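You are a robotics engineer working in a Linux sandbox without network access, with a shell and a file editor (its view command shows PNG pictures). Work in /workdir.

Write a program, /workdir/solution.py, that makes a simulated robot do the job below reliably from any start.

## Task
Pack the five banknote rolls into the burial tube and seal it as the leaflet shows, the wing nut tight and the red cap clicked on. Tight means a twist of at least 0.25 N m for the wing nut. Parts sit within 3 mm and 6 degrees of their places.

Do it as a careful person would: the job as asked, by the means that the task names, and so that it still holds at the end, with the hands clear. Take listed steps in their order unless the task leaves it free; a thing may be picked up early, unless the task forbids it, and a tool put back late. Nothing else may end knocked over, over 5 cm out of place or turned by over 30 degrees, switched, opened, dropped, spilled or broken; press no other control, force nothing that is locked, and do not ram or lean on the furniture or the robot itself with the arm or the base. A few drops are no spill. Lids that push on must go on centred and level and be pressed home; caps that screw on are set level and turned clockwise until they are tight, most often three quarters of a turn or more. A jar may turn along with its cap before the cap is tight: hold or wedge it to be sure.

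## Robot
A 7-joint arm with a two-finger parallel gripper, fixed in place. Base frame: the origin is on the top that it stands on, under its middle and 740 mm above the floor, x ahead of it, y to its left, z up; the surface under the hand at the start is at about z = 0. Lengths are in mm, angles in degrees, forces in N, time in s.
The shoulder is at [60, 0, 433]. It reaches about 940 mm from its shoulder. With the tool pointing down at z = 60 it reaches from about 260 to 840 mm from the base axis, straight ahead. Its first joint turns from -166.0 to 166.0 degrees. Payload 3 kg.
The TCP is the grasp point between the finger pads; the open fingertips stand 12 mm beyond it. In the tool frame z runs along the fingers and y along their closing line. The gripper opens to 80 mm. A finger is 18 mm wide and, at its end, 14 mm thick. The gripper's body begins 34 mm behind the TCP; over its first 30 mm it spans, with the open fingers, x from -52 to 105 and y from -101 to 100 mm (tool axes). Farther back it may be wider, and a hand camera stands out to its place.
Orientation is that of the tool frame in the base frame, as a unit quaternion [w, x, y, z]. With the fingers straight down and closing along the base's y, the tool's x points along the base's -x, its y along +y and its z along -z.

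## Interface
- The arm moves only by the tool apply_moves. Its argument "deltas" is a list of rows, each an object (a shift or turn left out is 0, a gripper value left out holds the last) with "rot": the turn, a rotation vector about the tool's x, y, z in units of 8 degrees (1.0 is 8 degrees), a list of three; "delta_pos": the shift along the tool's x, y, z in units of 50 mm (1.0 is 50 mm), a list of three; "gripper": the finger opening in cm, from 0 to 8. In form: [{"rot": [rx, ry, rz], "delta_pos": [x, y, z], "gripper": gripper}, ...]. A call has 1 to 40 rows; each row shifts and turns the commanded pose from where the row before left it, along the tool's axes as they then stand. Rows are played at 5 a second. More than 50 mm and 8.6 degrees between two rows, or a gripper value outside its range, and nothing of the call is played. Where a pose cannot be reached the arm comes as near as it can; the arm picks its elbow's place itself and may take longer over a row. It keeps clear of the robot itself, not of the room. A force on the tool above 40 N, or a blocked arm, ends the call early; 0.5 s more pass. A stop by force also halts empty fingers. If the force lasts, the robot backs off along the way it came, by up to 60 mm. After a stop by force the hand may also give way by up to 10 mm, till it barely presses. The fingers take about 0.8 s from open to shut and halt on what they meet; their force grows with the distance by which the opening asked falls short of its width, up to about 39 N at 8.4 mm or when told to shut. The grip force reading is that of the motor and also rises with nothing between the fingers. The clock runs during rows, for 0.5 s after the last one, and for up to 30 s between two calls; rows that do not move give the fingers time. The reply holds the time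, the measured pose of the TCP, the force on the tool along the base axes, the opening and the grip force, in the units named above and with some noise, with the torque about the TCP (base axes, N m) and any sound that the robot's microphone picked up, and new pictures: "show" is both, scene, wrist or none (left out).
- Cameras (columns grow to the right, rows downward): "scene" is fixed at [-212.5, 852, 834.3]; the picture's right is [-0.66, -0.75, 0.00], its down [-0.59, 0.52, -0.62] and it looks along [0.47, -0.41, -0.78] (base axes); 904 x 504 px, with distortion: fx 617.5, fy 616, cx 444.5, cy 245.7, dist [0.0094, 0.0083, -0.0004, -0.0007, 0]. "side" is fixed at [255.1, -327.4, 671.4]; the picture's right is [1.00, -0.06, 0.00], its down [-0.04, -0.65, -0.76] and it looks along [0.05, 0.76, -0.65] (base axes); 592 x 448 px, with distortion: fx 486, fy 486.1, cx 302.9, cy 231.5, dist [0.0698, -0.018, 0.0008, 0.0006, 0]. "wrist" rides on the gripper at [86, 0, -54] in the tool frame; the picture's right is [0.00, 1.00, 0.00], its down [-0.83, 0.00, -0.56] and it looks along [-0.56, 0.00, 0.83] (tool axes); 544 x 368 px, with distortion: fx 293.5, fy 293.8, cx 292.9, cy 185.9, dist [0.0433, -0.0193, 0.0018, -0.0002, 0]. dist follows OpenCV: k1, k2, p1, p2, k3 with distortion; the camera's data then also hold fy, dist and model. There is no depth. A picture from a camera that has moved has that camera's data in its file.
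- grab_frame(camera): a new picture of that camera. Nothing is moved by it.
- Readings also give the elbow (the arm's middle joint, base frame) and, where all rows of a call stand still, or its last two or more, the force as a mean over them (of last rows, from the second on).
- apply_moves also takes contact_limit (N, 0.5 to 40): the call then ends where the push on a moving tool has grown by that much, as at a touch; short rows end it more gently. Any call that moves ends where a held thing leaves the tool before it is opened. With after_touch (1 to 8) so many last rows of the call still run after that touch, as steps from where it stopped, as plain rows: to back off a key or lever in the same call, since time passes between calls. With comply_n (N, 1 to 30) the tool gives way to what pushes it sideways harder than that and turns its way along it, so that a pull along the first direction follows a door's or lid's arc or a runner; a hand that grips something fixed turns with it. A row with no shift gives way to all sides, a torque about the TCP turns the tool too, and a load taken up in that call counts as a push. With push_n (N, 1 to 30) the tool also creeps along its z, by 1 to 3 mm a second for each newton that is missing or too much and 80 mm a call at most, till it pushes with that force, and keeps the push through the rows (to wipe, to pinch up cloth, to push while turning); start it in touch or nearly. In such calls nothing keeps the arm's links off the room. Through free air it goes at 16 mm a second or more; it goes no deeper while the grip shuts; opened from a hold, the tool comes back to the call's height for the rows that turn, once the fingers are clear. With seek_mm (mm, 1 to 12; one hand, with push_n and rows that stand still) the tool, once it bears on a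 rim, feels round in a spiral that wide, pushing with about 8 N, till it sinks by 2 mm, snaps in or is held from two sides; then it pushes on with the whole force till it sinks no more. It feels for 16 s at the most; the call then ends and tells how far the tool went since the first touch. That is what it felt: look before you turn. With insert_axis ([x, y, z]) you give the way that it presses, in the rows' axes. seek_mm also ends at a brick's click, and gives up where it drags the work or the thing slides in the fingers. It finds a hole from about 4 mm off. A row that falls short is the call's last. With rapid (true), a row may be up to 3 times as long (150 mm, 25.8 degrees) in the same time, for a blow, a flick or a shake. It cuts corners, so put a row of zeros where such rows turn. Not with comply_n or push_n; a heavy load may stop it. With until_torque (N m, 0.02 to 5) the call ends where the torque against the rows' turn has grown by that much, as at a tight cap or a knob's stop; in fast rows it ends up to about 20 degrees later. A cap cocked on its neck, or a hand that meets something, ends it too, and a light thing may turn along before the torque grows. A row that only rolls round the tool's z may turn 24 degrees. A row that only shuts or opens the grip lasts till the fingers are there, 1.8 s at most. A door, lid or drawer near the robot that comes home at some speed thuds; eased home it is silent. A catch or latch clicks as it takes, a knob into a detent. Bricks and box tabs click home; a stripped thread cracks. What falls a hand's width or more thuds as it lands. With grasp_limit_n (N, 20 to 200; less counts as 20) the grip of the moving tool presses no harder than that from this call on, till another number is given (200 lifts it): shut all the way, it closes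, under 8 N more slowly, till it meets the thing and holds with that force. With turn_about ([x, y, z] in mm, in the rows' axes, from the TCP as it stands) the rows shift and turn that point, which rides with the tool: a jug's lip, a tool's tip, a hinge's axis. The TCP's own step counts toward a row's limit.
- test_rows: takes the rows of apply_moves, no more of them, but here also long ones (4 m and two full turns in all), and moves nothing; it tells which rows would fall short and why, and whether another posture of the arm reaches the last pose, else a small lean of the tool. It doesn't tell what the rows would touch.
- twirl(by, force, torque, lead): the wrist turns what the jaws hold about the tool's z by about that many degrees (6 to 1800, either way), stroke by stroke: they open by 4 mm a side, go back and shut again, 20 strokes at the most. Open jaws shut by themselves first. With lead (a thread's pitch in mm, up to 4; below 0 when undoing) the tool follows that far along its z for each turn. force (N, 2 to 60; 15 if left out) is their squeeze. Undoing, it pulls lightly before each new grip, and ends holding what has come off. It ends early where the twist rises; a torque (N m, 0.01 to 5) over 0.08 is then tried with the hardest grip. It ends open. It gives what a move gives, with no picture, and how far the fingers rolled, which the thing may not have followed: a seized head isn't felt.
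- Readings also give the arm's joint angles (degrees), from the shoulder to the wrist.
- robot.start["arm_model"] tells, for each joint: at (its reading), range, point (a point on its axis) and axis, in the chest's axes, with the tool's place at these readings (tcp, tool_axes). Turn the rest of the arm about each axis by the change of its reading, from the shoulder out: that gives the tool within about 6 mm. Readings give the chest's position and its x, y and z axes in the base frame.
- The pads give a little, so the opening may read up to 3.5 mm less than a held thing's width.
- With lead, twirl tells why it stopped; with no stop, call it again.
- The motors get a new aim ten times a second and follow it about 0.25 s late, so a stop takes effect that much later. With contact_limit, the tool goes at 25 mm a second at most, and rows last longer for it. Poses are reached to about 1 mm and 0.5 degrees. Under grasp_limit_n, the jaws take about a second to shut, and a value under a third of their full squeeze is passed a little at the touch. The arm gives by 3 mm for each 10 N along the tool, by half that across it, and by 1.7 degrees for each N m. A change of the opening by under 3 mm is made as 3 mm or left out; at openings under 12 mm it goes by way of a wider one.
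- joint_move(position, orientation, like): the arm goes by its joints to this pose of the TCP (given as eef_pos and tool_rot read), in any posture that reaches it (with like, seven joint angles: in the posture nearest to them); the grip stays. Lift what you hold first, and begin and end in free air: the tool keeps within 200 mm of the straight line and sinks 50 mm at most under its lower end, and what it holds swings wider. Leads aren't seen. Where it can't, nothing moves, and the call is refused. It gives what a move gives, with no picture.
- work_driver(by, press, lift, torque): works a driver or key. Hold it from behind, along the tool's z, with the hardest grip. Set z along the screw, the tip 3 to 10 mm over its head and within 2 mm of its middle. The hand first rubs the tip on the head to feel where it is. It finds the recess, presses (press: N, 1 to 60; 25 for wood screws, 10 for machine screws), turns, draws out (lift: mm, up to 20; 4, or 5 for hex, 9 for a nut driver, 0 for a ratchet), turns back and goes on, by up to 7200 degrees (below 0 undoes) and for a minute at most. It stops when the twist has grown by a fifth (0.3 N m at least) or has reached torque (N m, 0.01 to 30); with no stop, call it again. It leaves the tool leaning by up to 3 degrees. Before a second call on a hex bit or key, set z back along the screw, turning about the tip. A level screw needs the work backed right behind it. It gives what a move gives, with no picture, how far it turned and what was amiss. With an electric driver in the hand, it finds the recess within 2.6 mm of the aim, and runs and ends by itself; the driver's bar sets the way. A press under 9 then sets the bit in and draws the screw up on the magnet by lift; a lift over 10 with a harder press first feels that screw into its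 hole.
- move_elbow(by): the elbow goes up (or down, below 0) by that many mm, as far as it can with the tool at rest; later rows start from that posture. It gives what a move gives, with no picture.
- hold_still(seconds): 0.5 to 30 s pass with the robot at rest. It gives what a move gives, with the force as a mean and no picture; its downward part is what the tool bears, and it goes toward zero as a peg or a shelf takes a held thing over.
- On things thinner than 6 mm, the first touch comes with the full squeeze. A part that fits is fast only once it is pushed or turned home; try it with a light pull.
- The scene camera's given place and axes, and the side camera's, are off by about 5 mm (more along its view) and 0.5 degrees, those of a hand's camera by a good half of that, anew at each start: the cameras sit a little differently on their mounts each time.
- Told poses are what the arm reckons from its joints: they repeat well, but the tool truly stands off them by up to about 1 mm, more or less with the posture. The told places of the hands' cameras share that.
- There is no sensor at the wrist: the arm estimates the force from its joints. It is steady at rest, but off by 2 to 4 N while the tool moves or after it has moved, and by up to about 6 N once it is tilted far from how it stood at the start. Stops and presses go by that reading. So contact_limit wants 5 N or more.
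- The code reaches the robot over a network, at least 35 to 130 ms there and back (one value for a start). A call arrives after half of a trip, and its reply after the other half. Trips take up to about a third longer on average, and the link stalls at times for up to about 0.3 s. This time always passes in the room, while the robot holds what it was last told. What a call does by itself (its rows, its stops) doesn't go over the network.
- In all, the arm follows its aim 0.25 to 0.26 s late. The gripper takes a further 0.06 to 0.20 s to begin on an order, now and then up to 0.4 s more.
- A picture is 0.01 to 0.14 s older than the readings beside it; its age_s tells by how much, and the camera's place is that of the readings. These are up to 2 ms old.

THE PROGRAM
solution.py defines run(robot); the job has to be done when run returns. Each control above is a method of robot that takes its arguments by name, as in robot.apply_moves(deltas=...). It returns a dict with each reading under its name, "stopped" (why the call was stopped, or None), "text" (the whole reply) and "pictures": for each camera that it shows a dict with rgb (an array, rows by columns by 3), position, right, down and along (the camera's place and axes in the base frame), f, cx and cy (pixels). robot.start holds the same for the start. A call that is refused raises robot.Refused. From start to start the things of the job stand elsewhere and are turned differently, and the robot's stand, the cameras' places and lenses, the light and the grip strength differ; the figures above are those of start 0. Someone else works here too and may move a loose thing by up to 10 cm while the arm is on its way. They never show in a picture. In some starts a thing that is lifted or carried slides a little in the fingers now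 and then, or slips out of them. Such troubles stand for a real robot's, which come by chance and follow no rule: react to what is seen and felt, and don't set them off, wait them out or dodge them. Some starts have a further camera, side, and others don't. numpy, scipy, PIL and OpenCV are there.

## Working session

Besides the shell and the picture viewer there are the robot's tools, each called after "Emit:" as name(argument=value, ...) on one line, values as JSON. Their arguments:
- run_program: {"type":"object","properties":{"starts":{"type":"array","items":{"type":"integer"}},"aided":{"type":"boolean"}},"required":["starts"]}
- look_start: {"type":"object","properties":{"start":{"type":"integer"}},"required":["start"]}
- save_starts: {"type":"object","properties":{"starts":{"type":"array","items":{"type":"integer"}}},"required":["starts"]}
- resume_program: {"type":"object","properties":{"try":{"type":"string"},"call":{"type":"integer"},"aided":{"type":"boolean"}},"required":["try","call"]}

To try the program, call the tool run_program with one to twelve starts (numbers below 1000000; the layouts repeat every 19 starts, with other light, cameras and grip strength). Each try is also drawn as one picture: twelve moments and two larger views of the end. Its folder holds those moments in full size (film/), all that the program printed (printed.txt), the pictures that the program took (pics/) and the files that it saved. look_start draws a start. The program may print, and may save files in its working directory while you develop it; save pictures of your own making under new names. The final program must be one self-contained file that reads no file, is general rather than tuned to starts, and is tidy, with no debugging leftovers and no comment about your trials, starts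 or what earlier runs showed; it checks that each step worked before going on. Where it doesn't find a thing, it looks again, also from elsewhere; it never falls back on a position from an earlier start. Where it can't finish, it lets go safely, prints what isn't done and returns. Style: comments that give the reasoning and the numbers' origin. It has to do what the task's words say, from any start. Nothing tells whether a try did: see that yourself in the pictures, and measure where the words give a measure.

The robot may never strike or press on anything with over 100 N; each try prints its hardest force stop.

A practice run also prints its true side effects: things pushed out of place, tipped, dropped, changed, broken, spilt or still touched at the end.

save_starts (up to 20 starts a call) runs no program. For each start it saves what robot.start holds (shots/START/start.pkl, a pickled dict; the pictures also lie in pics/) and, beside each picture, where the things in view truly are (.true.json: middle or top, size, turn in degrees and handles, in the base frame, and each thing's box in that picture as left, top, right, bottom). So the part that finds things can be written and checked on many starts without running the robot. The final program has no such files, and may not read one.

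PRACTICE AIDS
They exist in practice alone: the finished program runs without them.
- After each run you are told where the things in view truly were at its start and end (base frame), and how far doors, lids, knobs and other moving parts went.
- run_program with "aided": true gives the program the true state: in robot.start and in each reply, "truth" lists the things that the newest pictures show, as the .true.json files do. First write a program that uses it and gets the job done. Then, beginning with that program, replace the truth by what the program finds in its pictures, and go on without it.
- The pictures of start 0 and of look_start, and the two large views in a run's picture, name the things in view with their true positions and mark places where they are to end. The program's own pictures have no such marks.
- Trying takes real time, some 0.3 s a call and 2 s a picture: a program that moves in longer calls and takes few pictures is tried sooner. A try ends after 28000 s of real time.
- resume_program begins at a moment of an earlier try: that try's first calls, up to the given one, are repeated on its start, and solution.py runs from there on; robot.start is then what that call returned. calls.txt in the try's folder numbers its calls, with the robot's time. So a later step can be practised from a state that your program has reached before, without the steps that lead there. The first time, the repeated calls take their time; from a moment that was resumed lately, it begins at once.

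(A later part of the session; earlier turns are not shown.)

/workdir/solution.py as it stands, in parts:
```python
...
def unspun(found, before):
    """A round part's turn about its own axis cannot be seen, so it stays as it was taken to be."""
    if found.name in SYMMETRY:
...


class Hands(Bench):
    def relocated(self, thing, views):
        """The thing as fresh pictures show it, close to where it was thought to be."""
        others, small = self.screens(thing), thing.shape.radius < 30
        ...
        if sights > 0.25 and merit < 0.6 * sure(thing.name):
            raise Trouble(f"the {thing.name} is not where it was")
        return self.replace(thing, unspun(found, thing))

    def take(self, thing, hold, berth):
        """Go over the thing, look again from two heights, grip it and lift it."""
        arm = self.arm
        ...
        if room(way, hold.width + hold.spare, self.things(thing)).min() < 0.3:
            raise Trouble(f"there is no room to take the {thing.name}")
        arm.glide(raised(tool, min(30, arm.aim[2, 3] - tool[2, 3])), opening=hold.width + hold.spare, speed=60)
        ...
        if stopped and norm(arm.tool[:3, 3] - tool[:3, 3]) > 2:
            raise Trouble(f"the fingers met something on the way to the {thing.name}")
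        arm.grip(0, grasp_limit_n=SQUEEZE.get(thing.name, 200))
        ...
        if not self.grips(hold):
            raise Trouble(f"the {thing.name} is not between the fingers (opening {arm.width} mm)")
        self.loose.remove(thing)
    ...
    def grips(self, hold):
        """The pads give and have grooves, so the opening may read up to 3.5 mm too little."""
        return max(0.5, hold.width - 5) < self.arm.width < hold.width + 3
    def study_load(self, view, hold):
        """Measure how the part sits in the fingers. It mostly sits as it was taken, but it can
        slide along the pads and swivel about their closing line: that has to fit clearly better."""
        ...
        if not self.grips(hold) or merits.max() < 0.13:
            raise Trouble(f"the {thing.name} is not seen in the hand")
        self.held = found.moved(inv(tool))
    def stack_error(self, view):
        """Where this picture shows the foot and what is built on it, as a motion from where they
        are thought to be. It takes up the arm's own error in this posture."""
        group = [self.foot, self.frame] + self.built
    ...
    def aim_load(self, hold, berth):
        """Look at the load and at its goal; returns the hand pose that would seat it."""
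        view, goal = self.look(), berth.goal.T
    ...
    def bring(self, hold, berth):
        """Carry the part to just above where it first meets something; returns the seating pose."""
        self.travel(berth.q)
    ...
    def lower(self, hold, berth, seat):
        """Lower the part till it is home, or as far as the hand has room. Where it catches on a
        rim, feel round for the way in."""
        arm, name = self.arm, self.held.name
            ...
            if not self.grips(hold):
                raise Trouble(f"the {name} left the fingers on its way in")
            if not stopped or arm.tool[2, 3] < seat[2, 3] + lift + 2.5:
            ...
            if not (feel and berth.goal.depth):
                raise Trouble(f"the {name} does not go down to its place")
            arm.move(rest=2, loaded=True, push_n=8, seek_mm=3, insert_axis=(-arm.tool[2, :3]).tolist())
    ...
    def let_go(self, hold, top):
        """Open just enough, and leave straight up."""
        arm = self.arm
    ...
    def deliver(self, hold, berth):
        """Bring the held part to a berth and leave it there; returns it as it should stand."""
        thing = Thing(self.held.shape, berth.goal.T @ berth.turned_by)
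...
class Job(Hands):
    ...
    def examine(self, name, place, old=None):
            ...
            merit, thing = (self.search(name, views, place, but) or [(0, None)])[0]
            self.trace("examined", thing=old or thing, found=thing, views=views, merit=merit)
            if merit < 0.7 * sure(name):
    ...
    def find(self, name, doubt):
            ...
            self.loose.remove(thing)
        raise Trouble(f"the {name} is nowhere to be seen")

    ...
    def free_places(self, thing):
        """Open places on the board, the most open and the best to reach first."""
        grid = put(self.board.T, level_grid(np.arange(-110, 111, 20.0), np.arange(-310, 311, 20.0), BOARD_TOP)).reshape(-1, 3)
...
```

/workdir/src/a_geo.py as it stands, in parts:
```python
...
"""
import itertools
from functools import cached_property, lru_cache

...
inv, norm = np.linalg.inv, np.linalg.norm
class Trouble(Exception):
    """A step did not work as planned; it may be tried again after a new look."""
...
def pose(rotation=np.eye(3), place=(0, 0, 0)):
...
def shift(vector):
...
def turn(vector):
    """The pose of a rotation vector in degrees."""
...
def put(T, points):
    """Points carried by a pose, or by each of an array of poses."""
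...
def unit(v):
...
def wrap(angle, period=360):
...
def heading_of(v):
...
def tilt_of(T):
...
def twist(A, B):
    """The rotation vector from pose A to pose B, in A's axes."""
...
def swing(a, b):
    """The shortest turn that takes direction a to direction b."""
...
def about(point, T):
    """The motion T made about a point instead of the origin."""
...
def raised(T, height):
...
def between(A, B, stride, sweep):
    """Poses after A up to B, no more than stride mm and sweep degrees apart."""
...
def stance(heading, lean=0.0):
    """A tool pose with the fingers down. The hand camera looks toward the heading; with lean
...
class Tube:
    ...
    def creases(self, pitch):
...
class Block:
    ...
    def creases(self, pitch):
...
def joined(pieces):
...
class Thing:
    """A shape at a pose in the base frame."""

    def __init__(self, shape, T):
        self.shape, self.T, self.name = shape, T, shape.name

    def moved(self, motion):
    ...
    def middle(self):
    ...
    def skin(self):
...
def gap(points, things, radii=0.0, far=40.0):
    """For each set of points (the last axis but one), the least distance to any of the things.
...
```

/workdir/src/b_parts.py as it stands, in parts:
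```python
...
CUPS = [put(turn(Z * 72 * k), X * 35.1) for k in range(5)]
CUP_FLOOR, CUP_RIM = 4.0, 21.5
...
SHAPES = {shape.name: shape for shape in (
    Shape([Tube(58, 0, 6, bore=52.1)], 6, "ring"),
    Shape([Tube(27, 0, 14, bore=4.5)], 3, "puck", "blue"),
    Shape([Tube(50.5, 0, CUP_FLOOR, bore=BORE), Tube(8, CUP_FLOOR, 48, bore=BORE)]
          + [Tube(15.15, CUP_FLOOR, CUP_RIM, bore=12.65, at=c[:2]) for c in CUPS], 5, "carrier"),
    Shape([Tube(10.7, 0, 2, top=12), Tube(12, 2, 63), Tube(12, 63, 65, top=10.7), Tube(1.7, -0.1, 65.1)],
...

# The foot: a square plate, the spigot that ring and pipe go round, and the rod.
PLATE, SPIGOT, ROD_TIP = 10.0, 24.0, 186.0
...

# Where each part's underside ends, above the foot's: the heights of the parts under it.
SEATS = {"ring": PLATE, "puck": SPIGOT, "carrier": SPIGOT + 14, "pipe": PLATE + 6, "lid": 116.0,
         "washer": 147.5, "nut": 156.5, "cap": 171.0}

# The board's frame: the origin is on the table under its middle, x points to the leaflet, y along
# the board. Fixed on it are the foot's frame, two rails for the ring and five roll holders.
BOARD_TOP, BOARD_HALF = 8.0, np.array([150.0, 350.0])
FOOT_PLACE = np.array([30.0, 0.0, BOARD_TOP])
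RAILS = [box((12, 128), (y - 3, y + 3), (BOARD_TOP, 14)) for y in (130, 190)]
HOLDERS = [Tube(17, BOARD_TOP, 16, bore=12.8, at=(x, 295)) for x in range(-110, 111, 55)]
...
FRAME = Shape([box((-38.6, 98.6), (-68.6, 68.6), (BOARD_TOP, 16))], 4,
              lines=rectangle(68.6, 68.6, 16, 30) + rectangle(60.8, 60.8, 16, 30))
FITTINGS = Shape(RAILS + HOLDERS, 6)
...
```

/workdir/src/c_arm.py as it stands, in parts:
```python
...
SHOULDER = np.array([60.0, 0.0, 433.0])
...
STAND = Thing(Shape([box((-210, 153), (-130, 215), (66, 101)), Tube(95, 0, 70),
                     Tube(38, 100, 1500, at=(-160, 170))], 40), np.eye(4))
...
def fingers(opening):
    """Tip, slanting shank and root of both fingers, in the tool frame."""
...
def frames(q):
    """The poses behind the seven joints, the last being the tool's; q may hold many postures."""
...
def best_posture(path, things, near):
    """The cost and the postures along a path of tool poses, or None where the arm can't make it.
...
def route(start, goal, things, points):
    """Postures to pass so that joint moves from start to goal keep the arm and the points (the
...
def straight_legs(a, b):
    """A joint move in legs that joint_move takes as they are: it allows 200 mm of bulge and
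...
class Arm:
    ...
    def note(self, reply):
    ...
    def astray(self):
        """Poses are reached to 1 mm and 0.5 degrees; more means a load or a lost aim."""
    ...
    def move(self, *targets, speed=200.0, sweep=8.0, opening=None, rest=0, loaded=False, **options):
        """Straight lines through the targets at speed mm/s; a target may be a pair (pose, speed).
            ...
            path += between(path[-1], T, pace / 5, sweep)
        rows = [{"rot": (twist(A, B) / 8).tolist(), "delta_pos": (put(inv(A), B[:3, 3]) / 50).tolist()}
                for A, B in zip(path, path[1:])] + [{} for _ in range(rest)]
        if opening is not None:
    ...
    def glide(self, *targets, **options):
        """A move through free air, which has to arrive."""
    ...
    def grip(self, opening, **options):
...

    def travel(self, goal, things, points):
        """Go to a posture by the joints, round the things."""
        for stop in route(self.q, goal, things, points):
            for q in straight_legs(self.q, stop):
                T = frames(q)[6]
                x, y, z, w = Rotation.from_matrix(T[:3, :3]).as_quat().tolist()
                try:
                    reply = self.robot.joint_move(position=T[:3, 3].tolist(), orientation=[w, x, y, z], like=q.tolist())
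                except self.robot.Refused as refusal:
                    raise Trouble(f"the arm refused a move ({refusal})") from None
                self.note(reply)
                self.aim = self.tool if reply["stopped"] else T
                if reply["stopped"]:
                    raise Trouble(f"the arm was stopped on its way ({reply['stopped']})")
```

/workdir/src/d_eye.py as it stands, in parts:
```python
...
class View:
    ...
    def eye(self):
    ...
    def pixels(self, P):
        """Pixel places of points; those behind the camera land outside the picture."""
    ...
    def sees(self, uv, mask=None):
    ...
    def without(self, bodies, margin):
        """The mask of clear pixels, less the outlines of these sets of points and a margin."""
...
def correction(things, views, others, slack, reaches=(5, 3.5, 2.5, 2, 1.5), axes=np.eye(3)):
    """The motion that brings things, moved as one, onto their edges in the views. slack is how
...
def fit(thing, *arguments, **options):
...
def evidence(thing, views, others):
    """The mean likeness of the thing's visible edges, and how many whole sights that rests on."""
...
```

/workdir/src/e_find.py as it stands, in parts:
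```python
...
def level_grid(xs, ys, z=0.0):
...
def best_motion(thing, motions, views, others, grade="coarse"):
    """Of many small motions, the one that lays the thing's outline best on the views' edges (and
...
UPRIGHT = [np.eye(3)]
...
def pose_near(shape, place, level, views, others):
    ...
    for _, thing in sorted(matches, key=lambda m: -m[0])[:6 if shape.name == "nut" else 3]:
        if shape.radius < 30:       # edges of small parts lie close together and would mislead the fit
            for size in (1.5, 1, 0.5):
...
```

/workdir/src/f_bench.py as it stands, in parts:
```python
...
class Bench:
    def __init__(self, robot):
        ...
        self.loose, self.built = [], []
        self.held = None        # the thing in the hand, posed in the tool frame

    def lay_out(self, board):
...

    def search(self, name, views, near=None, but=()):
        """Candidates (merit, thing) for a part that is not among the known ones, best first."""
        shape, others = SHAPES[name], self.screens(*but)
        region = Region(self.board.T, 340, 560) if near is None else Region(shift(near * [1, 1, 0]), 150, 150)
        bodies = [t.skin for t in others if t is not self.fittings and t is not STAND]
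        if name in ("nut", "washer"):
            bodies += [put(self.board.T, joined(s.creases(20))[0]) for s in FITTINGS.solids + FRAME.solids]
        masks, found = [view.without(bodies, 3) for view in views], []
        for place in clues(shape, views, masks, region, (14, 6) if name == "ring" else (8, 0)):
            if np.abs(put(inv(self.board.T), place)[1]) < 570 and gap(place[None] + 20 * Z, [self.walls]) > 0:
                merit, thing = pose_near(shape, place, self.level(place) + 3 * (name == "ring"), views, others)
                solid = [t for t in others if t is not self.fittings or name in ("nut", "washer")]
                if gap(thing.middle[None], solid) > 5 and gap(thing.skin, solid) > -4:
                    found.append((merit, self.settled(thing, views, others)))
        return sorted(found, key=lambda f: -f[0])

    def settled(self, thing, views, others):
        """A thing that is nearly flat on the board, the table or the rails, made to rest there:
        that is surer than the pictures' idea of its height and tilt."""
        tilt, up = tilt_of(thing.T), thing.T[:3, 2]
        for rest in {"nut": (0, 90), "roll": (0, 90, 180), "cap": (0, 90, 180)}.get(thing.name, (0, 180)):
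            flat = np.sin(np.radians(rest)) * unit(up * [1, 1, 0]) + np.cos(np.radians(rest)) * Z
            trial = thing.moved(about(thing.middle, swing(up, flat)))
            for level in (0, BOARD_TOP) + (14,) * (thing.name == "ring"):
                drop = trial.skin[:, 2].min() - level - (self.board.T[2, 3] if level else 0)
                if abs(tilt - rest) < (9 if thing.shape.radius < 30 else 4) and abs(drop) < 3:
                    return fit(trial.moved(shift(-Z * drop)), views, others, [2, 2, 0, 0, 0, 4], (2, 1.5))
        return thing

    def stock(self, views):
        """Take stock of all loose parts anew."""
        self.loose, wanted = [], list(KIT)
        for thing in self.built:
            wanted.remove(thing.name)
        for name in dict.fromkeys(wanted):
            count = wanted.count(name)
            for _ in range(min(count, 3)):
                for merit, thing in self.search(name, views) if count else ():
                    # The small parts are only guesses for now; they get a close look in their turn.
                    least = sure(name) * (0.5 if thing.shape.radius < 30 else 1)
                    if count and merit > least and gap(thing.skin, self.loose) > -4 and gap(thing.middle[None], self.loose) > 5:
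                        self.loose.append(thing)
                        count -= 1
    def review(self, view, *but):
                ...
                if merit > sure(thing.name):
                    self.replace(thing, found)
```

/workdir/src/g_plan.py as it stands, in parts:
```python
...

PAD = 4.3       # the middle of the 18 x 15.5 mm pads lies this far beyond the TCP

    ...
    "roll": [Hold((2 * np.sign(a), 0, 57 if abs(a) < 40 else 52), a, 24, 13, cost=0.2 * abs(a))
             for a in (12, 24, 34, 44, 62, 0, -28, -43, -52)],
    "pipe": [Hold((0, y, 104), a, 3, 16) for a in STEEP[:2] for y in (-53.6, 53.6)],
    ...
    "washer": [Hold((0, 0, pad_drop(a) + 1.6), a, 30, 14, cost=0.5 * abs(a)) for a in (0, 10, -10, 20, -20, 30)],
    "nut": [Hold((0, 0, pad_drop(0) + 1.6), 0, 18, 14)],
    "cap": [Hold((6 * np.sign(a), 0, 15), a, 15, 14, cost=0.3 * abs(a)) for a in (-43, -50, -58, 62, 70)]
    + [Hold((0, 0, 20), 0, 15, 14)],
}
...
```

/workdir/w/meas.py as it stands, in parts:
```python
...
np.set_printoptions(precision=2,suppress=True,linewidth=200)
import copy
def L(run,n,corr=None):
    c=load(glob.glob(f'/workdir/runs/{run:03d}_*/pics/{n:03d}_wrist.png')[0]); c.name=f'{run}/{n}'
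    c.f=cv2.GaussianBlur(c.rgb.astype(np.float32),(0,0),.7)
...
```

```bash
cd /workdir; python3 - <<'E'
def sub(f,a,b):
    s=open(f).read(); assert s.count(a)==1,(f,a,s.count(a)); open(f,'w').write(s.replace(a,b))
# geometry
sub('src/a_geo.py','''    """A shape at a pose in the base frame."""

    def __init__(self, shape, T):
        self.shape, self.T, self.name = shape, T, shape.name
''','''    """A shape at a pose in the base frame. One in doubt needs a close look before it is taken."""

    def __init__(self, shape, T, doubt=False):
        self.shape, self.T, self.name, self.doubt = shape, T, shape.name, doubt
''')
sub('src/b_parts.py','''# Where each part's underside ends, above the foot's: the heights of the parts under it.
SEATS = {"ring": PLATE, "puck": SPIGOT, "carrier": SPIGOT + 14, "pipe": PLATE + 6, "lid": 116.0,
         "washer": 147.5, "nut": 156.5, "cap": 171.0}
''','''# Where each part's underside comes to rest, above the foot's: the heights of the parts under it.
# The nut slides down to where its thread takes, and is then screwed down onto the washer.
SEATS = {"ring": PLATE, "puck": SPIGOT, "carrier": SPIGOT + 14, "pipe": PLATE + 6, "lid": 116.0,
         "washer": 147.5, "nut": 164.0, "cap": 171.0}
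NUT_DOWN, THREAD_PITCH = 156.5, 1.25        # an M8 thread
''')
# arm
sub('src/c_arm.py','''        rows = [{"rot": (twist(A, B) / 8).tolist(), "delta_pos": (put(inv(A), B[:3, 3]) / 50).tolist()}
                for A, B in zip(path, path[1:])] + [{} for _ in range(rest)]''','''        rows = [{"rot": (twist(A, B) / 8).round(6).tolist(), "delta_pos": (put(inv(A), B[:3, 3]) / 50).round(6).tolist()}
                for A, B in zip(path, path[1:])] + [{} for _ in range(rest)]''')
s=open('src/c_arm.py').read(); i=s.index('    def travel(self, goal')
s=s[:i]+'''    def travel(self, goal, things, points):
        """Go to a posture by the joints, round the things."""
        for stop in route(self.q, goal, things, points):
            for q in straight_legs(self.q, stop):
                self.leg(q)

    def leg(self, q, halvings=3):
        """One joint move. A refused one is made in halves, and a refused short one by rows."""
        T = frames(q)[6]
        x, y, z, w = Rotation.from_matrix(T[:3, :3]).as_quat().tolist()
        try:
            self.note(self.robot.joint_move(position=T[:3, 3].tolist(), orientation=[w, x, y, z], like=q.tolist()))
        except self.robot.Refused:
            if not halvings:
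                return self.glide(T)
            self.leg((self.q + q) / 2, halvings - 1)
            return self.leg(q, halvings - 1)
        self.aim = self.tool if self.reply["stopped"] else T
        if self.reply["stopped"]:
            raise Trouble(f"the arm was stopped on its way ({self.reply['stopped']})")

'''
open('src/c_arm.py','w').write(s)
# bench
s=open('src/f_bench.py').read(); i=s.index('    def search(self'); j=s.index('    def stock(self')
s=s[:i]+'''    def search(self, name, views, near=None, but=()):
        """Candidates (merit, thing) for a part that is not among the known ones, best first."""
        shape, others = SHAPES[name], self.screens(*but)
        region = Region(self.board.T, 340, 560) if near is None else Region(shift(near * [1, 1, 0]), 150, 150)
        bodies = [t.skin for t in others if t is not self.fittings and t is not STAND]
        if name in ("nut", "washer"):
            bodies += [put(self.board.T, joined(s.creases(20))[0]) for s in FITTINGS.solids + FRAME.solids]
        masks, found = [view.without(bodies, 3) for view in views], []
        for place in clues(shape, views, masks, region, (14, 6) if name == "ring" else (8, 0)):
            if np.abs(put(inv(self.board.T), place)[1]) < 570 and gap(place[None] + 20 * Z, [self.walls]) > 0:
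                merit, thing = pose_near(shape, place, self.level(place) + 3 * (name == "ring"), views, others)
                solid = [t for t in others if t is not self.fittings or name in ("nut", "washer")]
                if gap(thing.middle[None], solid) > 5 and gap(thing.skin, solid) > -4:
                    found.append(self.settled(merit, thing, views, others))
        return sorted(found, key=lambda f: -f[0])

    def settled(self, merit, thing, views, others):
        """A find that is nearly flat, made to rest on the table, the board or the rails if it fits
        about as well there: that is surer than the pictures' idea of its height and tilt."""
        tilt, up = tilt_of(thing.T), thing.T[:3, 2]
        rest = 90 * round(tilt / 90)
        if abs(tilt - rest) > (14 if thing.name in ("cap", "roll") else 9):
            return merit, thing
        flat = thing.moved(about(thing.middle, swing(up, unit(up * [1, 1, 0]) if rest == 90 else Z * np.sign(up[2]))))
        ray = thing.middle - min((view.eye for view in views), key=lambda eye: norm(eye - thing.middle))
        rests = []
        for level in (0, BOARD_TOP) + (RAIL_TOP,) * (thing.name == "ring"):
            rested = flat.moved(shift(ray / ray[2] * (level - flat.skin[:, 2].min())))
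            rested = fit(rested, views, others, [2, 2, 0, 0, 0, 4], (3, 2, 1.5))
            off_board = (np.abs(put(inv(self.board.T), rested.middle)[:2]) - BOARD_HALF).max()
            borne = {0: True, BOARD_TOP: off_board < 3, RAIL_TOP: gap(rested.skin, [self.fittings]) < 1}[level]
            if borne and gap(rested.skin, [self.board, self.fittings]) > -2:
                rests.append((merit_of(rested, views, others), rested))
        return max([(0.75 * merit, (merit, thing))] + [(r[0], r) for r in rests], key=lambda r: r[0])[1]

'''+s[j:]
open('src/f_bench.py','w').write(s)
sub('src/b_parts.py','''BOARD_TOP, BOARD_HALF = 8.0, np.array([150.0, 350.0])''','''BOARD_TOP, RAIL_TOP, BOARD_HALF = 8.0, 14.0, np.array([150.0, 350.0])''')
sub('src/b_parts.py','''(BOARD_TOP, 14)) for y''','''(BOARD_TOP, RAIL_TOP)) for y''')
sub('src/f_bench.py','''                    # The small parts are only guesses for now; they get a close look in their turn.
                    least = sure(name) * (0.5 if thing.shape.radius < 30 else 1)
                    if count and merit > least and gap(thing.skin, self.loose) > -4 and gap(thing.middle[None], self.loose) > 5:
                        self.loose.append(thing)''','''                    # The small parts are only guesses for now; they get a close look in their turn.
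                    least = sure(name) * (0.5 if name in SMALL else 1)
                    if count and merit > least and gap(thing.skin, self.loose) > -4 and gap(thing.middle[None], self.loose) > 5:
                        self.loose.append(Thing(thing.shape, thing.T, name in SMALL or tilt_of(thing.T) > 5))''')
sub('src/f_bench.py','''                    self.replace(thing, found)
''','''                    self.replace(thing, Thing(found.shape, found.T, doubt=True))
''')
sub('src/f_bench.py','''        self.held = None        # the thing in the hand, posed in the tool frame
''','''        self.held = self.hold = None        # the thing in the hand, posed in the tool frame, and how
''')
sub('src/b_parts.py','''# The foot: a square plate''','''SMALL = ("washer", "nut", "cap")

# The foot: a square plate''')
sub('src/e_find.py','if shape.radius < 30:       # edges','if shape.name in SMALL:     # edges')
# plan
sub('src/g_plan.py','''             for a in (12, 24, 34, 44, 62, 0, -28, -43, -52)],''','''             for a in (12, 24, 34, 44, 62, 0, -28, -43, -52)] + [Hold((0, 0, 32.5), 90, 24, 13, cost=20)],''')
sub('src/g_plan.py','''    "nut": [Hold((0, 0, pad_drop(0) + 1.6), 0, 18, 14)],''','''    "nut": [Hold((0, 0, pad_drop(0) + 1.6), 0, 18, 14)]
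    + [Hold((0, y, z), a, 49, 14, 90, cost=25) for a, y, z in ((0, 0, 13), (-45, -3, 15), (-80, -6, 13), (62, 3, 15))],''')
sub('src/g_plan.py','''    + [Hold((0, 0, 20), 0, 15, 14)],''','''    + [Hold((0, 0, 20), 0, 15, 14), Hold((2.5, 0, 11), 90, 15, 14, cost=20)],''')
E
cat > src/h_hand.py <<'E'


# ---------------------------------------------------------------------------------------------
# Taking parts and putting them down

# The squeeze in N: gentle for paper and for the thin cap, the gripper's full force for the rest.
FULL_SQUEEZE = 200
SQUEEZE = {"roll": 26, "cap": 26}
TOUCH = 7       # N; the force reading is off by up to 4 N while the arm moves


def unspun(found, before):
    """A round part's turn about its own axis cannot be seen, so it stays as it was taken to be."""
    if found.name in SYMMETRY:
        return found
    return Thing(found.shape, pose(swing(before.T[:3, 2], found.T[:3, 2])[:3, :3] @ before.T[:3, :3], found.T[:3, 3]))


class Hands(Bench):
    def relocated(self, thing, views):
        """The thing as fresh pictures show it, close to where it was thought to be."""
        others, small = self.screens(thing), thing.name in SMALL
        flat = abs(wrap(tilt_of(thing.T), 90)) < 0.5
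        slack = np.array([2, 2, 0, 0, 0, 5] if flat else [2, 2, 1, 4, 4, 5])
        found = thing
        for size in (1, 0.4) if small else ():
            found = best_motion(found, shakes(found.middle, size * slack), views, others, "fine")[1]
        found = fit(found, views, others, 1.5 * slack, (2, 1.5) if small else (5, 3.5, 2.5, 1.5))
        merit, sights = merit_of(found, views[-1:], others), evidence(found, views[-1:], others)[1]
        self.trace("relocated", thing=thing, found=found, views=views, merit=merit, sights=sights)
        if sights > 0.25 and merit < 0.7 * sure(thing.name):
            raise Trouble(f"the {thing.name} is not where it was")
        return self.replace(thing, unspun(found, thing))

    def take(self, thing, hold, berth):
        """Go over the thing, look again from two heights, grip it and lift it."""
        arm, opening = self.arm, hold.width + hold.spare
        self.travel(berth.q)
        views = [self.look(opening=80)]
        self.review(views[0], thing)
        thing = self.relocated(thing, views)
        above = raised(thing.T @ berth.turned_by @ hold.T, 60)
        if arm.aim[2, 3] > above[2, 3] + 30:
            wide = room(np.array(between(above, arm.aim, 20, 10)), 80, self.things()).min() > 3
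            arm.glide(above, opening=80 if wide else opening)
            views.append(self.look())
            self.review(views[-1], thing)
            thing = self.relocated(thing, views)
        tool = thing.T @ berth.turned_by @ hold.T
        if room(np.array(between(arm.aim, tool, 10, 10)), opening, self.things(thing)).min() < 0.3:
            raise Trouble(f"there is no room to take the {thing.name}")
        arm.glide(raised(tool, min(30, arm.aim[2, 3] - tool[2, 3])), opening=opening, speed=60)
        stopped = arm.move(tool, speed=25, contact_limit=TOUCH + 1)
        if stopped and norm(arm.tool[:3, 3] - tool[:3, 3]) > 2:
            raise Trouble(f"the fingers met something on the way to the {thing.name}")
        self.hold = hold
        arm.grip(0, grasp_limit_n=SQUEEZE.get(thing.name, FULL_SQUEEZE))
        self.trace("gripped", goal=tool)
        if not self.grips():
            arm.grip(opening)
            raise Trouble(f"the {thing.name} is not between the fingers")
        self.loose.remove(thing)
        self.held = Thing(thing.shape, inv(hold.T))
        arm.glide((raised(arm.aim, 12), 40), raised(arm.aim, berth.top[2, 3] - arm.aim[2, 3]), speed=120, loaded=True)

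    def grips(self):
        """The pads give and have grooves, so the opening may read up to 3.5 mm too little."""
        return max(1, self.hold.width - 5) < self.arm.width < self.hold.width + 3

    def study_load(self, view):
        """Measure how the part sits in the fingers."""
        tool = self.arm.tool
        thing = self.held.moved(tool)
        found, merit = pose_in_hand(thing, view, tool, put(tool, Z * PAD))
        self.trace("in hand", thing=thing, found=unspun(found, thing), views=[view], merit=merit)
        if not self.grips() or merit < 0.13:
            raise Trouble(f"the {thing.name} is not seen in the hand")
        self.held = unspun(found, thing).moved(inv(tool))

    def stack_error(self, view):
        """Where this picture shows the foot and what is built on it, as a motion from where they
        are thought to be. It takes up the arm's own error in this posture."""
        group = [self.foot, self.frame] + self.built
        motion = correction(group, [view], self.screens(*group), [2, 2, 0.5, 0.1, 0.1, 0.3], (4, 3, 2, 1.5))
        self.trace("stack", thing=self.foot, found=self.foot.moved(motion), views=[view], group=[t.moved(motion) for t in group])
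        return motion

    def turn_carrier(self, motion, goal):
        """Note that the carrier has moved, with its rolls and the goal in one of its cups."""
        self.built[2:], goal.T = [t.moved(motion) for t in self.built[2:]], motion @ goal.T

    def watch_carrier(self, view, goal):
        """The carrier has play on the rod and turns freely; a picture tells how it stands now."""
        error, others = self.stack_error(view), self.screens(*self.built[2:])
        carrier = self.built[2].moved(error)
        motion = best_motion(carrier, slides(carrier.T, [0], [0], range(-20, 21)), [view], others)[1].T @ inv(carrier.T)
        group = [t.moved(motion @ error) for t in self.built[2:]]
        motion = correction(group, [view], others, [0.5, 0.5, 0, 0, 0, 2], (3, 2, 1.5)) @ motion
        self.trace("cups", thing=carrier, found=carrier.moved(motion), views=[view], group=[t.moved(motion @ error) for t in self.built[2:]])
        self.turn_carrier(inv(error) @ motion @ error, goal)

    def aim_load(self, berth):
        """Look at the load and at its goal; returns the hand pose that would seat it."""
        view, goal = self.look(), berth.goal
        self.study_load(view)
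        if goal.depth and self.held.name == "roll":
            self.watch_carrier(view, goal)
        return (self.stack_error(view) if goal.depth else np.eye(4)) @ goal.T @ berth.turned_by @ inv(self.held.T)

    def bring(self, berth):
        """Carry the part to just above where it first meets something; returns the seating pose."""
        self.travel(berth.q)
        seat, depth = self.aim_load(berth), berth.goal.depth or berth.goal.fall[1]
        way = [raised(seat, max(berth.top[2, 3] - seat[2, 3], depth + 12)), raised(seat, depth + 8)]
        if room(np.array(between(*way, 10, 10)), self.arm.width, self.things()).min() < 0:
            raise Trouble(f"there is no room for the hand with the {self.held.name}")
        self.arm.glide(*way, speed=120)
        if berth.goal.depth:
            seat = self.aim_load(berth)
            self.arm.glide(raised(seat, depth + 4), speed=30)
        return seat

    def lower(self, berth, seat):
        """Lower the part till it is home, or as far as the hand has room. Where it catches on a
        rim, feel round for the way in."""
        arm, name, goal = self.arm, self.held.name, berth.goal
        (lift,), (clear,) = lowest_lift(seat[None], self.hold.width + 8, self.things(), goal.fall)
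        if clear < 0 and goal.depth:
            raise Trouble(f"there is no room for the hand with the {name}")
        for feel in (True, True, False):
            slow = raised(seat, max(lift, arm.tool[2, 3] - seat[2, 3] - 10))
            stopped = arm.move((slow, 12), raised(seat, lift or -2.5), speed=25, contact_limit=TOUCH, loaded=True)
            self.trace("lowered", goal=seat, lift=lift)
            if not self.grips():
                raise Trouble(f"the {name} left the fingers on its way in")
            if not stopped or arm.tool[2, 3] < seat[2, 3] + max(lift + 2.5, SHORT.get(name, 4) if goal.depth else 6):
                return
            if not (feel and goal.depth):
                raise Trouble(f"the {name} does not go down to its place")
            arm.move(rest=2, loaded=True, push_n=8, seek_mm=3, insert_axis=(-arm.tool[2, :3]).tolist())
            self.trace("felt", goal=seat, text=arm.reply["stopped"])
            arm.aim = arm.tool
            seat = shift((arm.tool[:3, 3] - seat[:3, 3]) * [1, 1, 0]) @ seat

    def press(self, force, way):
        """Press straight down, slowly as the stop comes 0.25 s late. The arm gives by a third of a
        millimetre for each newton. Returns whether something clicked."""
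        self.arm.move(raised(self.arm.aim, -way - force / 3 - 2), speed=6, contact_limit=force, loaded=True)
        self.trace("pressed", text=self.arm.reply["stopped"])
        return "click" in self.arm.reply["text"]

    def let_go(self, height):
        """Open just enough, and leave straight up."""
        arm = self.arm
        arm.grip(self.hold.width + 8)
        self.held = None
        arm.aim = arm.tool if arm.astray() else arm.aim
        arm.glide((raised(arm.aim, 16), 40), raised(arm.aim, max(20, height - arm.aim[2, 3])))

    def back_off(self):
        """After trouble: up and clear. A load that is gone has fallen about where it was."""
        arm = self.arm
        arm.move(rest=2, loaded=True)
        if self.held and not self.grips():
            lost, self.held = self.held.moved(arm.tool), None
            self.loose.append(lost.moved(shift(Z * (self.level(lost.middle) - lost.skin[:, 2].min()))))
        top = aloft(arm.tool, self.body(), self.things())
        arm.move((raised(arm.tool, 16), 40), top, speed=100)

    def trace(self, *what, **data):
        pass
E
cat > src/i_job.py <<'E'


# ---------------------------------------------------------------------------------------------
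# The job

# The hand cannot follow these parts all the way down beside the rod; they slide the rest (mm).
FALL = {"ring": 25, "puck": 65, "carrier": 20, "roll": 11}

# A part that stops this near to its place is past the rim (mm). The cap is pressed home later.
SHORT = {"roll": 6, "cap": 12}

TIGHT_TWIST = 0.5       # N m: twice the 0.25 asked for, as one reading is only good to 0.15
WINGS_CLEAR = 62        # the opening that lets the jaws swing round the wings


class Job(Hands):
    def goals(self, name):
        if name == "roll":
            # The cups on the robot's side are hardest to reach, so they are filled while the
            # cups beside them are still empty.
            cups = sorted((self.built[2].T @ shift(cup + Z * CUP_FLOOR) for cup in CUPS), key=lambda T: norm(T[:3, 3] - SHOULDER))
            free = [T for T in cups if gap(put(T, [30 * Z]), self.built[3:]) > 10]
            return [Goal(free[0], CUP_RIM - CUP_FLOOR, (0, FALL[name]))]
        return [Goal(self.foot.T @ shift(Z * SEATS[name]) @ turn(Z * yaw), ROD_TIP - SEATS[name], (0, FALL.get(name, 3)), peek=True)
                for yaw in (range(0, 180, 15) if name == "nut" else [0])]

    # -- Finding the next part

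    def examine(self, name, place, *old):
        """Close looks for a part near a place: from above, then at a slant, which tells its height
        and which end is which. What is found takes the old one's place among the loose things."""
        views, facing = [], None
        for lean in (25, 2, 2):
            views.append(self.look_at(place, 215 if SHAPES[name].radius < 40 else 300, facing, 180, lean))
            merit, thing = (self.search(name, views, place, old) or [(0, None)])[0]
            self.trace("examined", thing=(old or [thing])[0], found=thing, views=views, merit=merit)
            if merit < (0.6 if len(views) == 1 else 1) * sure(name):
                break
            place, lying, clear = thing.middle, abs(thing.T[2, 2]) < 0.7, 1
            if name == "cap" or name == "roll" and lying:
                thing, clear = right_way_up(thing, views, self.screens(*old))
                self.trace("ends", thing=thing, found=thing, views=views, clear=clear)
            if len(views) > 1 and (clear > 0.05 or len(views) == 3 and name == "roll"):
                self.loose = [t for t in self.loose if t not in old] + [thing]
                return True
            # The cap's hole shows from its ends, a roll's print from its sides.
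            facing = heading_of(thing.T[:, 2]) + 90 * (name != "cap") if lying else heading_of(-self.arm.tool[:, 0]) + 90
        self.loose = [t for t in self.loose if t not in old]
        return False

    def find(self, name):
        """The parts of this name that are surely seen. If there are none, those in doubt get a
        close look; then the whole table is searched again, each time from elsewhere."""
        def known(doubt):
            return [t for t in self.loose if t.name == name and t.doubt == doubt]

        for thing in () if known(False) else known(True):
            self.examine(name, thing.middle, thing)
        for x, facing in ((0, 90), (-170, 0), (150, 0)):
            if known(False):
                break
            for _, guess in self.search(name, self.sweep(x, facing))[:3]:
                if self.examine(name, guess.middle):
                    break
        if not known(False):
            raise Trouble(f"the {name} is nowhere to be seen")
        return known(False)

    # -- Getting it into the hand

    def free_places(self, shape, *but):
        """Open places on the board, the most open and the best to reach first."""
        grid = put(self.board.T, level_grid(np.arange(-110, 111, 20.0), np.arange(-310, 311, 20.0), BOARD_TOP)).reshape(-1, 3)
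        things = self.things(self.table, self.board, *but)
        low, high = (gap(grid[:, None] + Z * z, things, far=far) for z, far in ((8, 70), (110, 160)))
        merit = low + 0.5 * high - 0.15 * np.abs(norm(grid - SHOULDER * [1, 1, 0], axis=1) - 400)
        places = []
        for k in np.argsort(-merit):
            if low[k] > shape.high[0] + 10 and all(norm(grid[k] - p) > 70 for p in places):
                places.append(grid[k])
        return places[:5]

    def rests(self, shape, *but):
        """Goals at open places: first standing, then for rolls and the cap also lying."""
        lying = turned([tipped(90)], 60) if shape.name in ("roll", "cap") else []
        for attitudes in (turned(UPRIGHT, 30 if shape.name in SYMMETRY else 360, SYMMETRY.get(shape.name, 360)), lying):
            for place, R in itertools.product(self.free_places(shape, *but), attitudes):
                yield Goal(pose(R, place - R @ shape.middle * [1, 1, 0] - Z * (shape.skin @ R[2]).min()), fall=(0, 4))

    def restage(self, parts, goals):
        """Set one of the parts down at an open place, from where it can be taken to its goal."""
        for rest in self.rests(parts[0].shape, *parts[:len(parts) == 1]):
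            plan = best_transfer(parts, [rest], self.things(), self.arm.q)
            if plan and best_transfer([Thing(plan[0].shape, rest.T)], goals, self.things(plan[0]), plan[3].q):
                self.trace("restage", place=rest.T[:3, 3], lean=plan[1].lean)
                self.take(*plan[:3])
                return self.loose.append(self.deliver(plan[3]))
        raise Trouble(f"the hand finds no way to take the {parts[0].name}")

    def fetch(self, name):
        """Take a part in a hold that gets it to its place; returns the berth there."""
        for _ in range(2):
            parts, goals = self.find(name), self.goals(name)
            plan = best_transfer(parts, goals, self.things(), self.arm.q)
            if plan:
                self.trace("plan " + name, lean=plan[1].lean, take=plan[2].cost, leave=plan[3].cost)
                self.take(*plan[:3])
                return plan[3]
            self.restage(parts, goals)
        raise Trouble(f"the hand finds no way to put the {name} in its place")

    def way_to(self, goals):
        """A berth at one of the goals for the load as it sits in the hand now, or None."""
        hold = copy.copy(self.hold)
        hold.T = inv(self.held.T)
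        return best_berth(self.held.shape, hold, goals, self.things(), self.arm.q)

    def set_aside(self):
        """Put the load down at an open place."""
        for rest in self.rests(self.held.shape):
            rest.fall = (0, 8)
            berth = self.way_to([rest])
            if berth:
                thing = self.deliver(berth)
                return self.loose.append(Thing(thing.shape, thing.T, doubt=True))
        raise Trouble(f"there is no place to put the {self.held.name} down")

    # -- Putting it in its place

    def square_carrier(self, goal):
        """A roll that goes in off centre turns the carrier; it serves as a crank to turn it back.
        Its play in the cup takes up one degree."""
        self.watch_carrier(self.look(), goal)
        off = wrap(heading_of(self.built[2].T[:, 0]) - self.heading, 72)
        if abs(off) > 1.5:
            rod, cup = self.foot.T[:3, 3], goal.T[:3, 3]
            way = put(about(rod, turn(-Z * (off + np.sign(off)))), cup) - cup
            self.arm.move(shift(way) @ self.arm.aim, speed=8, contact_limit=TOUCH, loaded=True)
            self.trace("cranked", off=off)
            self.watch_carrier(self.look(), goal)

    def deliver(self, berth):
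        """Bring the held part to a berth and leave it there; returns it as it should stand."""
        shape, goal = self.held.shape, berth.goal
        try:
            self.lower(berth, self.bring(berth))
            if goal.depth and shape.name == "roll":
                self.square_carrier(goal)
            if goal.depth and shape.name == "lid":
                self.press(24, 3)
        except Trouble:     # what slips out right over its place may still land in it
            if self.grips() or norm((self.held.moved(self.arm.tool).T - goal.T)[:2, 3]) > 10:
                raise
        self.let_go(berth.top[2, 3])
        return Thing(shape, goal.T @ berth.turned_by)

    def sight(self, thing, view):
        """A part that should be at its place on the stack: as it fits best there, and as it fits
        best hanging higher up, each with its merit."""
        error, others = self.stack_error(view), self.screens()
        seated = fit(thing.moved(error), [view], others, [1, 1, 0.5, 0.5, 0.5, 3], (3, 2, 1.5))
        hung = best_motion(seated, np.array([shift(Z * h) for h in np.arange(4, 70, 1.5)]), [view], others)[1]
        hung = fit(best_motion(hung, shakes(hung.middle, [1, 1, 2, 4, 4, 3]), [view], others)[1], [view], others, [2, 2, 3, 4, 4, 4], (3, 2, 1.5))
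        self.trace("placed", thing=thing, found=seated, views=[view], merit=merit_of(seated, [view], others), sights=evidence(seated, [view], others)[1],
                   free=merit_of(hung, [view], others), dz=hung.middle[2] - seated.middle[2], tilt=tilt_of(hung.T))
        return [(merit_of(t, [view], others), unspun(t.moved(inv(error)), thing)) for t in (seated, hung)]

    def confirm(self, thing):
        """See that the part is at its place, if need be from a second side, and count it as built.
        If it isn't, it counts as loose again."""
        leeway = SHORT["cap"] if thing.name == "cap" else 3
        for facing in (None, 90, 135):
            view = (self.look(opening=80) if facing is None else
                    self.look_at(thing.middle, 220, heading_of(-self.arm.tool[:, 0]) + facing, 180, 10))
            (merit, seated), (other, hung) = self.sight(thing, view)
            if other > 1.15 * merit and hung.middle[2] - thing.middle[2] < leeway and tilt_of(hung.T) < 6:
                merit, seated = other, hung
            if merit > sure(thing.name) and other < 1.15 * merit:
                self.built.append(seated)
                return True
        self.loose.append(hung if other > 1.2 * sure(thing.name) else Thing(thing.shape, thing.T, doubt=True))
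        return False

    def add(self, name, attempt):
        """One attempt to put a part in its place. One that is still held is first tried as it is."""
        berth = self.way_to(self.goals(name)) if self.held and attempt % 3 else None
        if self.held and not berth:
            self.set_aside()
        return self.confirm(self.deliver(berth or self.fetch(name)))

    # -- Screwing the nut down and pressing the cap on

    def hover(self, tool, rolls):
        """Go 50 mm over a pose with the fingers down, turned so that the hand can then roll
        through these angles; returns the pose so turned."""
        ways = []
        for start in (tool @ turn(Z * yaw) for yaw in range(0, 360, 20)):
            found = best_posture([start @ turn(Z * angle) for angle in rolls] + [raised(start, 50)], self.things(), self.arm.q)
            ways += [(found[0], found[1][-1], start)] if found else []
        if not ways:
            raise Trouble("the hand cannot get over the rod")
        _, q, start = min(ways, key=lambda way: way[0])
        self.travel(q)
        return start

    def watch_nut(self):
        """Measure the nut's turn and height on the rod; returns it as the arm has to aim at it."""
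        view, nut = self.look(opening=80), self.built.pop()
        error, others = self.stack_error(view), self.screens()
        down = Thing(nut.shape, error @ self.foot.T @ shift(Z * NUT_DOWN))
        steps = np.array([shift(Z * height) for height in range(9)])
        merit, found = max((best_motion(Thing(nut.shape, down.T @ turn(Z * yaw)), steps, [view], others, "fine")
                            for yaw in range(0, 180, 4)), key=lambda f: f[0])
        found = fit(found, [view], others, [0.4, 0.4, 1, 0, 0, 3], (2, 1.5))
        self.trace("nut", thing=down, found=found, views=[view], merit=merit_of(found, [view], others))
        seen = merit_of(found, [view], others) > 0.7 * sure("nut")
        self.built.append(found.moved(inv(error)) if seen else nut)
        if not seen:
            raise Trouble("the nut is not seen on the rod")
        return found

    def pull_tight(self):
        """Turn on in small steps while the nut resists; returns whether it is tight. The twist
        grows by about 0.02 N m a degree, and is judged by the mean of four readings."""
        twists = []
        while len(twists) < 4 or len(twists) < 18 and 0.2 < np.mean(twists[-4:]) < TIGHT_TWIST:
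            self.arm.move(self.arm.aim @ turn(Z * 3), rest=2, loaded=True)
            twists.append(self.arm.reply["torque"][2])
        self.trace("pulled", twists=str(twists))
        return np.mean(twists[-4:]) >= TIGHT_TWIST

    def stroke(self, start):
        """Grip the hub and roll clockwise to half a turn past start; returns whether it is tight."""
        arm = self.arm
        arm.grip(0, grasp_limit_n=FULL_SQUEEZE)
        if arm.width < self.hold.width - 5:
            raise Trouble("the nut is not between the fingers")
        for _ in range(8):
            done = 90 + twist(start @ turn(Z * 90), arm.aim)[2]
            marks = [start @ turn(Z * angle) for angle in (90, 180) if angle > done + 2]
            if not marks or not arm.move(*marks, until_torque=0.35, loaded=True):
                break
            if self.pull_tight():
                return True
        return False

    def tighten(self, attempt):
        """Screw the nut down by half turns; after each the jaws are square to the wings again.
        The wrist needs 60 degrees more for the last pull."""
        arm, self.hold = self.arm, HOLDS["nut"][0]
        start = self.hover(self.built[-1].T @ self.hold.T, (240, 120, 0))
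        tool = self.watch_nut().T @ self.hold.T
        square = heading_of((inv(start) @ tool)[:, 0]) % 180
        start = pose(start[:3, :3], tool[:3, 3])
        arm.glide(*(raised(start, 50) @ turn(Z * square * share) for share in (0.5, 1)), opening=WINGS_CLEAR)
        if arm.move((raised(arm.aim, -25), 100), raised(arm.aim, -50), speed=25, contact_limit=TOUCH + 1):
            raise Trouble("the fingers met something on the way to the nut")
        tight = False
        try:
            # The hand follows the nut down, but stays clear of the washer.
            lowest = put(self.foot.T, Z * NUT_DOWN)[2] + self.hold.T[2, 3]
            for _ in range(18):     # 7.5 mm of thread take 12 half turns
                tight = self.stroke(start)
                if tight:
                    break
                arm.grip(WINGS_CLEAR)
                arm.glide(start @ turn(Z * 90), start, sweep=20, loaded=True) if not arm.astray() else arm.glide(start @ turn(Z * 90), start)
                start = raised(start, -min(THREAD_PITCH / 2, max(0, start[2, 3] - lowest)))
                arm.glide(start, loaded=True)
        finally:
            arm.grip(WINGS_CLEAR)
        arm.glide((raised(arm.aim, 25), 60), raised(arm.aim, 50))
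        self.watch_nut()
        return tight and self.built[-1].T[2, 3] - self.foot.T[2, 3] < NUT_DOWN + 2.5

    def click_cap(self, attempt):
        """Press the cap home with the shut fingertips; such fits take up to about 25 N. It is on
        if it clicked, or if the fingertips went down to where its top is then."""
        arm, home = self.arm, Thing(SHAPES["cap"], self.goals("cap")[0].T)
        tool = self.hover(shift(put(home.T, Z * (home.shape.high[2] + FINGERTIP))) @ stance(0), (0,))
        tool = self.stack_error(self.look(opening=80)) @ tool
        arm.grip(0, grasp_limit_n=SQUEEZE["cap"])
        arm.glide(raised(tool, 18), speed=60)
        arm.move(raised(tool, -3), speed=12, contact_limit=TOUCH)
        self.trace("touched", goal=tool)
        clicked = self.press(30 + 5 * min(attempt, 1), arm.tool[2, 3] - tool[2, 3])
        height = arm.tool[2, 3] - tool[2, 3]
        self.trace("cap", goal=tool, clicked=clicked)
        arm.glide(raised(tool, 50), speed=60)
        self.built.pop()
        return self.confirm(home) and (clicked or height < 1)

    # -- The whole

    def persist(self, name, work):
        """Try a step till it has worked. After trouble, what was known of the part is in doubt."""
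        for attempt in range(7):
            try:
                if work(attempt):
                    return
                print(f"The {name} is not yet as it should be.")
            except Trouble as trouble:
                print(f"Trouble with the {name}: {trouble}.")
                self.back_off()
                for thing in self.loose:
                    thing.doubt |= thing.name == name
        raise Trouble(f"seven attempts with the {name} failed")

    def steps(self):
        """The leaflet's steps: what each does, the part it is about, and one attempt at it."""
        for name in ["ring", "puck", "carrier"] + ["roll"] * 5 + ["pipe", "lid", "washer", "nut", "cap"]:
            yield f"put the {name} on", name, partial(self.add, name)
            if name == "nut":
                yield "tighten the nut", name, self.tighten
        yield "click the cap home", "cap", self.click_cap

    def withdraw(self):
        """Let go of any load, on something that bears it, and take the hand clear."""
        if self.held:
            try:
                self.set_aside()
            except Trouble:
                self.arm.move(raised(self.arm.tool, -self.arm.tool[2, 3]), speed=25, contact_limit=TOUCH)
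                self.let_go(TRAVEL_HEIGHT)
        self.arm.move(raised(self.arm.tool, 60), speed=100)


def run(robot):
    job = Job(robot)
    steps = list(job.steps())
    try:
        job.survey()
        while steps:
            job.persist(*steps[0][1:])
            steps.pop(0)
        print("The tube is packed and sealed.")
    except Trouble as trouble:
        print(f"Stopped: {trouble}. Not done: {', '.join(step[0] for step in steps)}.")
    job.withdraw()
E
python3 - <<'E'
def sub(f,a,b):
    s=open(f).read(); assert s.count(a)==1,(f,a,s.count(a)); open(f,'w').write(s.replace(a,b))
sub('/workdir/src/a_geo.py','import itertools\nfrom functools import cached_property, lru_cache','import copy\nimport itertools\nfrom functools import cached_property, lru_cache, partial')
sub('/workdir/src/g_plan.py','PAD = 4.3       # the middle of the 18 x 15.5 mm pads lies this far beyond the TCP','PAD, FINGERTIP = 4.3, 12.0      # the middle and the end of the 18 x 15.5 mm pads, beyond the TCP')
E
cat > w/t16.py <<'E'
exec(open('/workdir/w/t9.py').read().split("if __name__")[0])
for s,name in((3,'nut'),(4,'nut'),(7,'nut')):
    b=bench(s); b.__class__=Job; t=[t for t in tr.truth(s) if 'nut' in t['name']][0]; print(t)
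E
python3 w/t16.py
```

```text
{'name': 'wing nut', 'centre': [197.0, -329.0, 8.0], 'size': [50.0, 19.0, 22.0], 'yaw': 13.0, 'tilt': 126, 'foot_top_z': [-6.0, 22.0], 'box': [398, 421, 431, 440]}
{'name': 'wing nut', 'centre': [495.0, -330.0, 9.0], 'size': [50.0, 19.0, 22.0], 'yaw': 85.0, 'tilt': 90, 'foot_top_z': [-7.0, 25.0], 'box': [547, 422, 567, 457]}
{'name': 'wing nut', 'centre': [450.0, 39.0, 14.0], 'size': [50.0, 19.0, 22.0], 'yaw': -110.0, 'tilt': 31, 'foot_top_z': [-9.0, 38.0], 'box': [615, 340, 634, 364]}
```

```bash
cd /workdir; export OMP_NUM_THREADS=1 OPENBLAS_NUM_THREADS=1; cat > w/t16.py <<'E'
exec(open('/workdir/w/lib.py').read())
ims=[]; out={}
for s,d,V,k,b in sets():
    b.__class__=Job
    for n in('nut','washer'):
        t=true_of(d,n)[0]
        if not t['tilt']: continue
        c=np.array(t['centre']); W=sorted([v for v in V if v.sees(v.pixels(c))],key=lambda v:norm(v.eye-c))[:2]
        F=b.search(n,W,c)
        if not F: print(s,n,'none'); continue
        m,th=F[0]; print(s,n,[round(f[0],2) for f in F],err(d,th),'xz',th.T[2,0].round(2),'low',th.skin[:,2].min().round(1))
        if n=='nut': ims+=[draw(v,[th],zoom=th,size=300,label=f'{s}') for v in W]
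        b.loose=[th]; b.built=[Thing(SHAPES[x],b.foot.T@shift(Z*SEATS[x])) for x in ('ring','puck','carrier','pipe','lid','washer')[:5+(n=='nut')]]
        t0=time.time(); p=best_transfer([th],b.goals(n),b.things(),b.arm.q); print('   plan',p and (p[1].lean,p[1].width,p[2].cost,p[3].cost),round(time.time()-t0)); out[s,n]=th.T
        if n=='nut':
            for h in HOLDS[n]:
                a=best_berth(th.shape,h,[Goal(th.T)],b.things(th),b.arm.q,th); l=best_berth(th.shape,h,b.goals(n),b.things(th),b.arm.q); print('      ',h.lean,h.width,a and round(a.cost),l and round(l.cost))
        b.loose=[];b.built=[]
pickle.dump(out,open('w/odd.pkl','wb'))
mos(ims,'w/m.png',6,1,gain=False)
E
python3 w/t16.py
```

```text
3 nut [np.float64(0.39), np.float64(0.21), np.float64(0.19), np.float64(0.16), np.float64(0.14)] d[0.6 0.8 0.5] tilt 125/126 yaw -168,-77/13 xz -0.01 low 0.4
   plan None 0
       0 18 None 93
       0 49 None 94
       -45 49 None 24
       -80 49 None 29
       62 49 None 13
4 nut [np.float64(0.45), np.float64(0.25), np.float64(0.19), np.float64(0.17), np.float64(0.16)] d[-1.2 -0.3  0.5] tilt 90/90 yaw -96,-6/85 xz -0.24 low 0.0
   plan None 0
       0 18 None 92
       0 49 None 92
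       -45 49 None 21
       -80 49 None 27
       62 49 None 15
6 washer [np.float64(0.65), np.float64(0.27), np.float64(0.27), np.float64(0.2), np.float64(0.15), np.float64(0.1)] d[0.1 0.2 0.5] tilt 26/27 yaw 144,-89/112 xz 0.28 low 0.8
   plan (20, 30, np.float64(29.24901668384824), np.float64(21.902214837428954)) 4
16 washer [np.float64(0.71), np.float64(0.28), np.float64(0.2), np.float64(0.18), np.float64(0.17), np.float64(0.16)] d[-0.2 -0.8  0.3] tilt 15/19 yaw -146,-79/156 xz -0.11 low 1.0
   plan (20, 30, np.float64(21.20352124165868), np.float64(21.112622728547084)) 4
17 washer [np.float64(0.68), np.float64(0.37), np.float64(0.21), np.float64(0.15), np.float64(0.13), np.float64(0.09)] d[ 0.6 -1.4 -0. ] tilt 18/29 yaw 175,-97/13 xz -0.01 low 2.0
   plan (20, 30, np.float64(26.9709793334973), np.float64(22.383820912903783)) 4
5 washer [np.float64(0.58), np.float64(0.33), np.float64(0.27), np.float64(0.24), np.float64(0.19), np.float64(0.07)] d[ 0.6 -2.1  0.8] tilt 12/18 yaw -44,-53/60 xz -0.21 low 2.3
   plan (20, 30, np.float64(39.12631801700797), np.float64(15.33150284587985)) 3
7 nut [np.float64(0.36), np.float64(0.22), np.float64(0.19), np.float64(0.17)] d[ 1.8  1.  -0.5] tilt 25/31 yaw 70,-105/-110 xz 0.42 low -0.1
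   plan None 0
       0 18 None 10
       0 49 None 10
       -45 49 None 31
       -80 49 None 40
       62 49 None 27
7 washer [np.float64(0.71), np.float64(0.33), np.float64(0.27), np.float64(0.13), np.float64(0.12), np.float64(0.06)] d[ 0.1  0.7 -1.2] tilt 18/30 yaw 139,-98/30 xz 0.17 low 0.9
   plan (-10, 30, np.float64(33.648424889114935), np.float64(14.932907360641265)) 4
```

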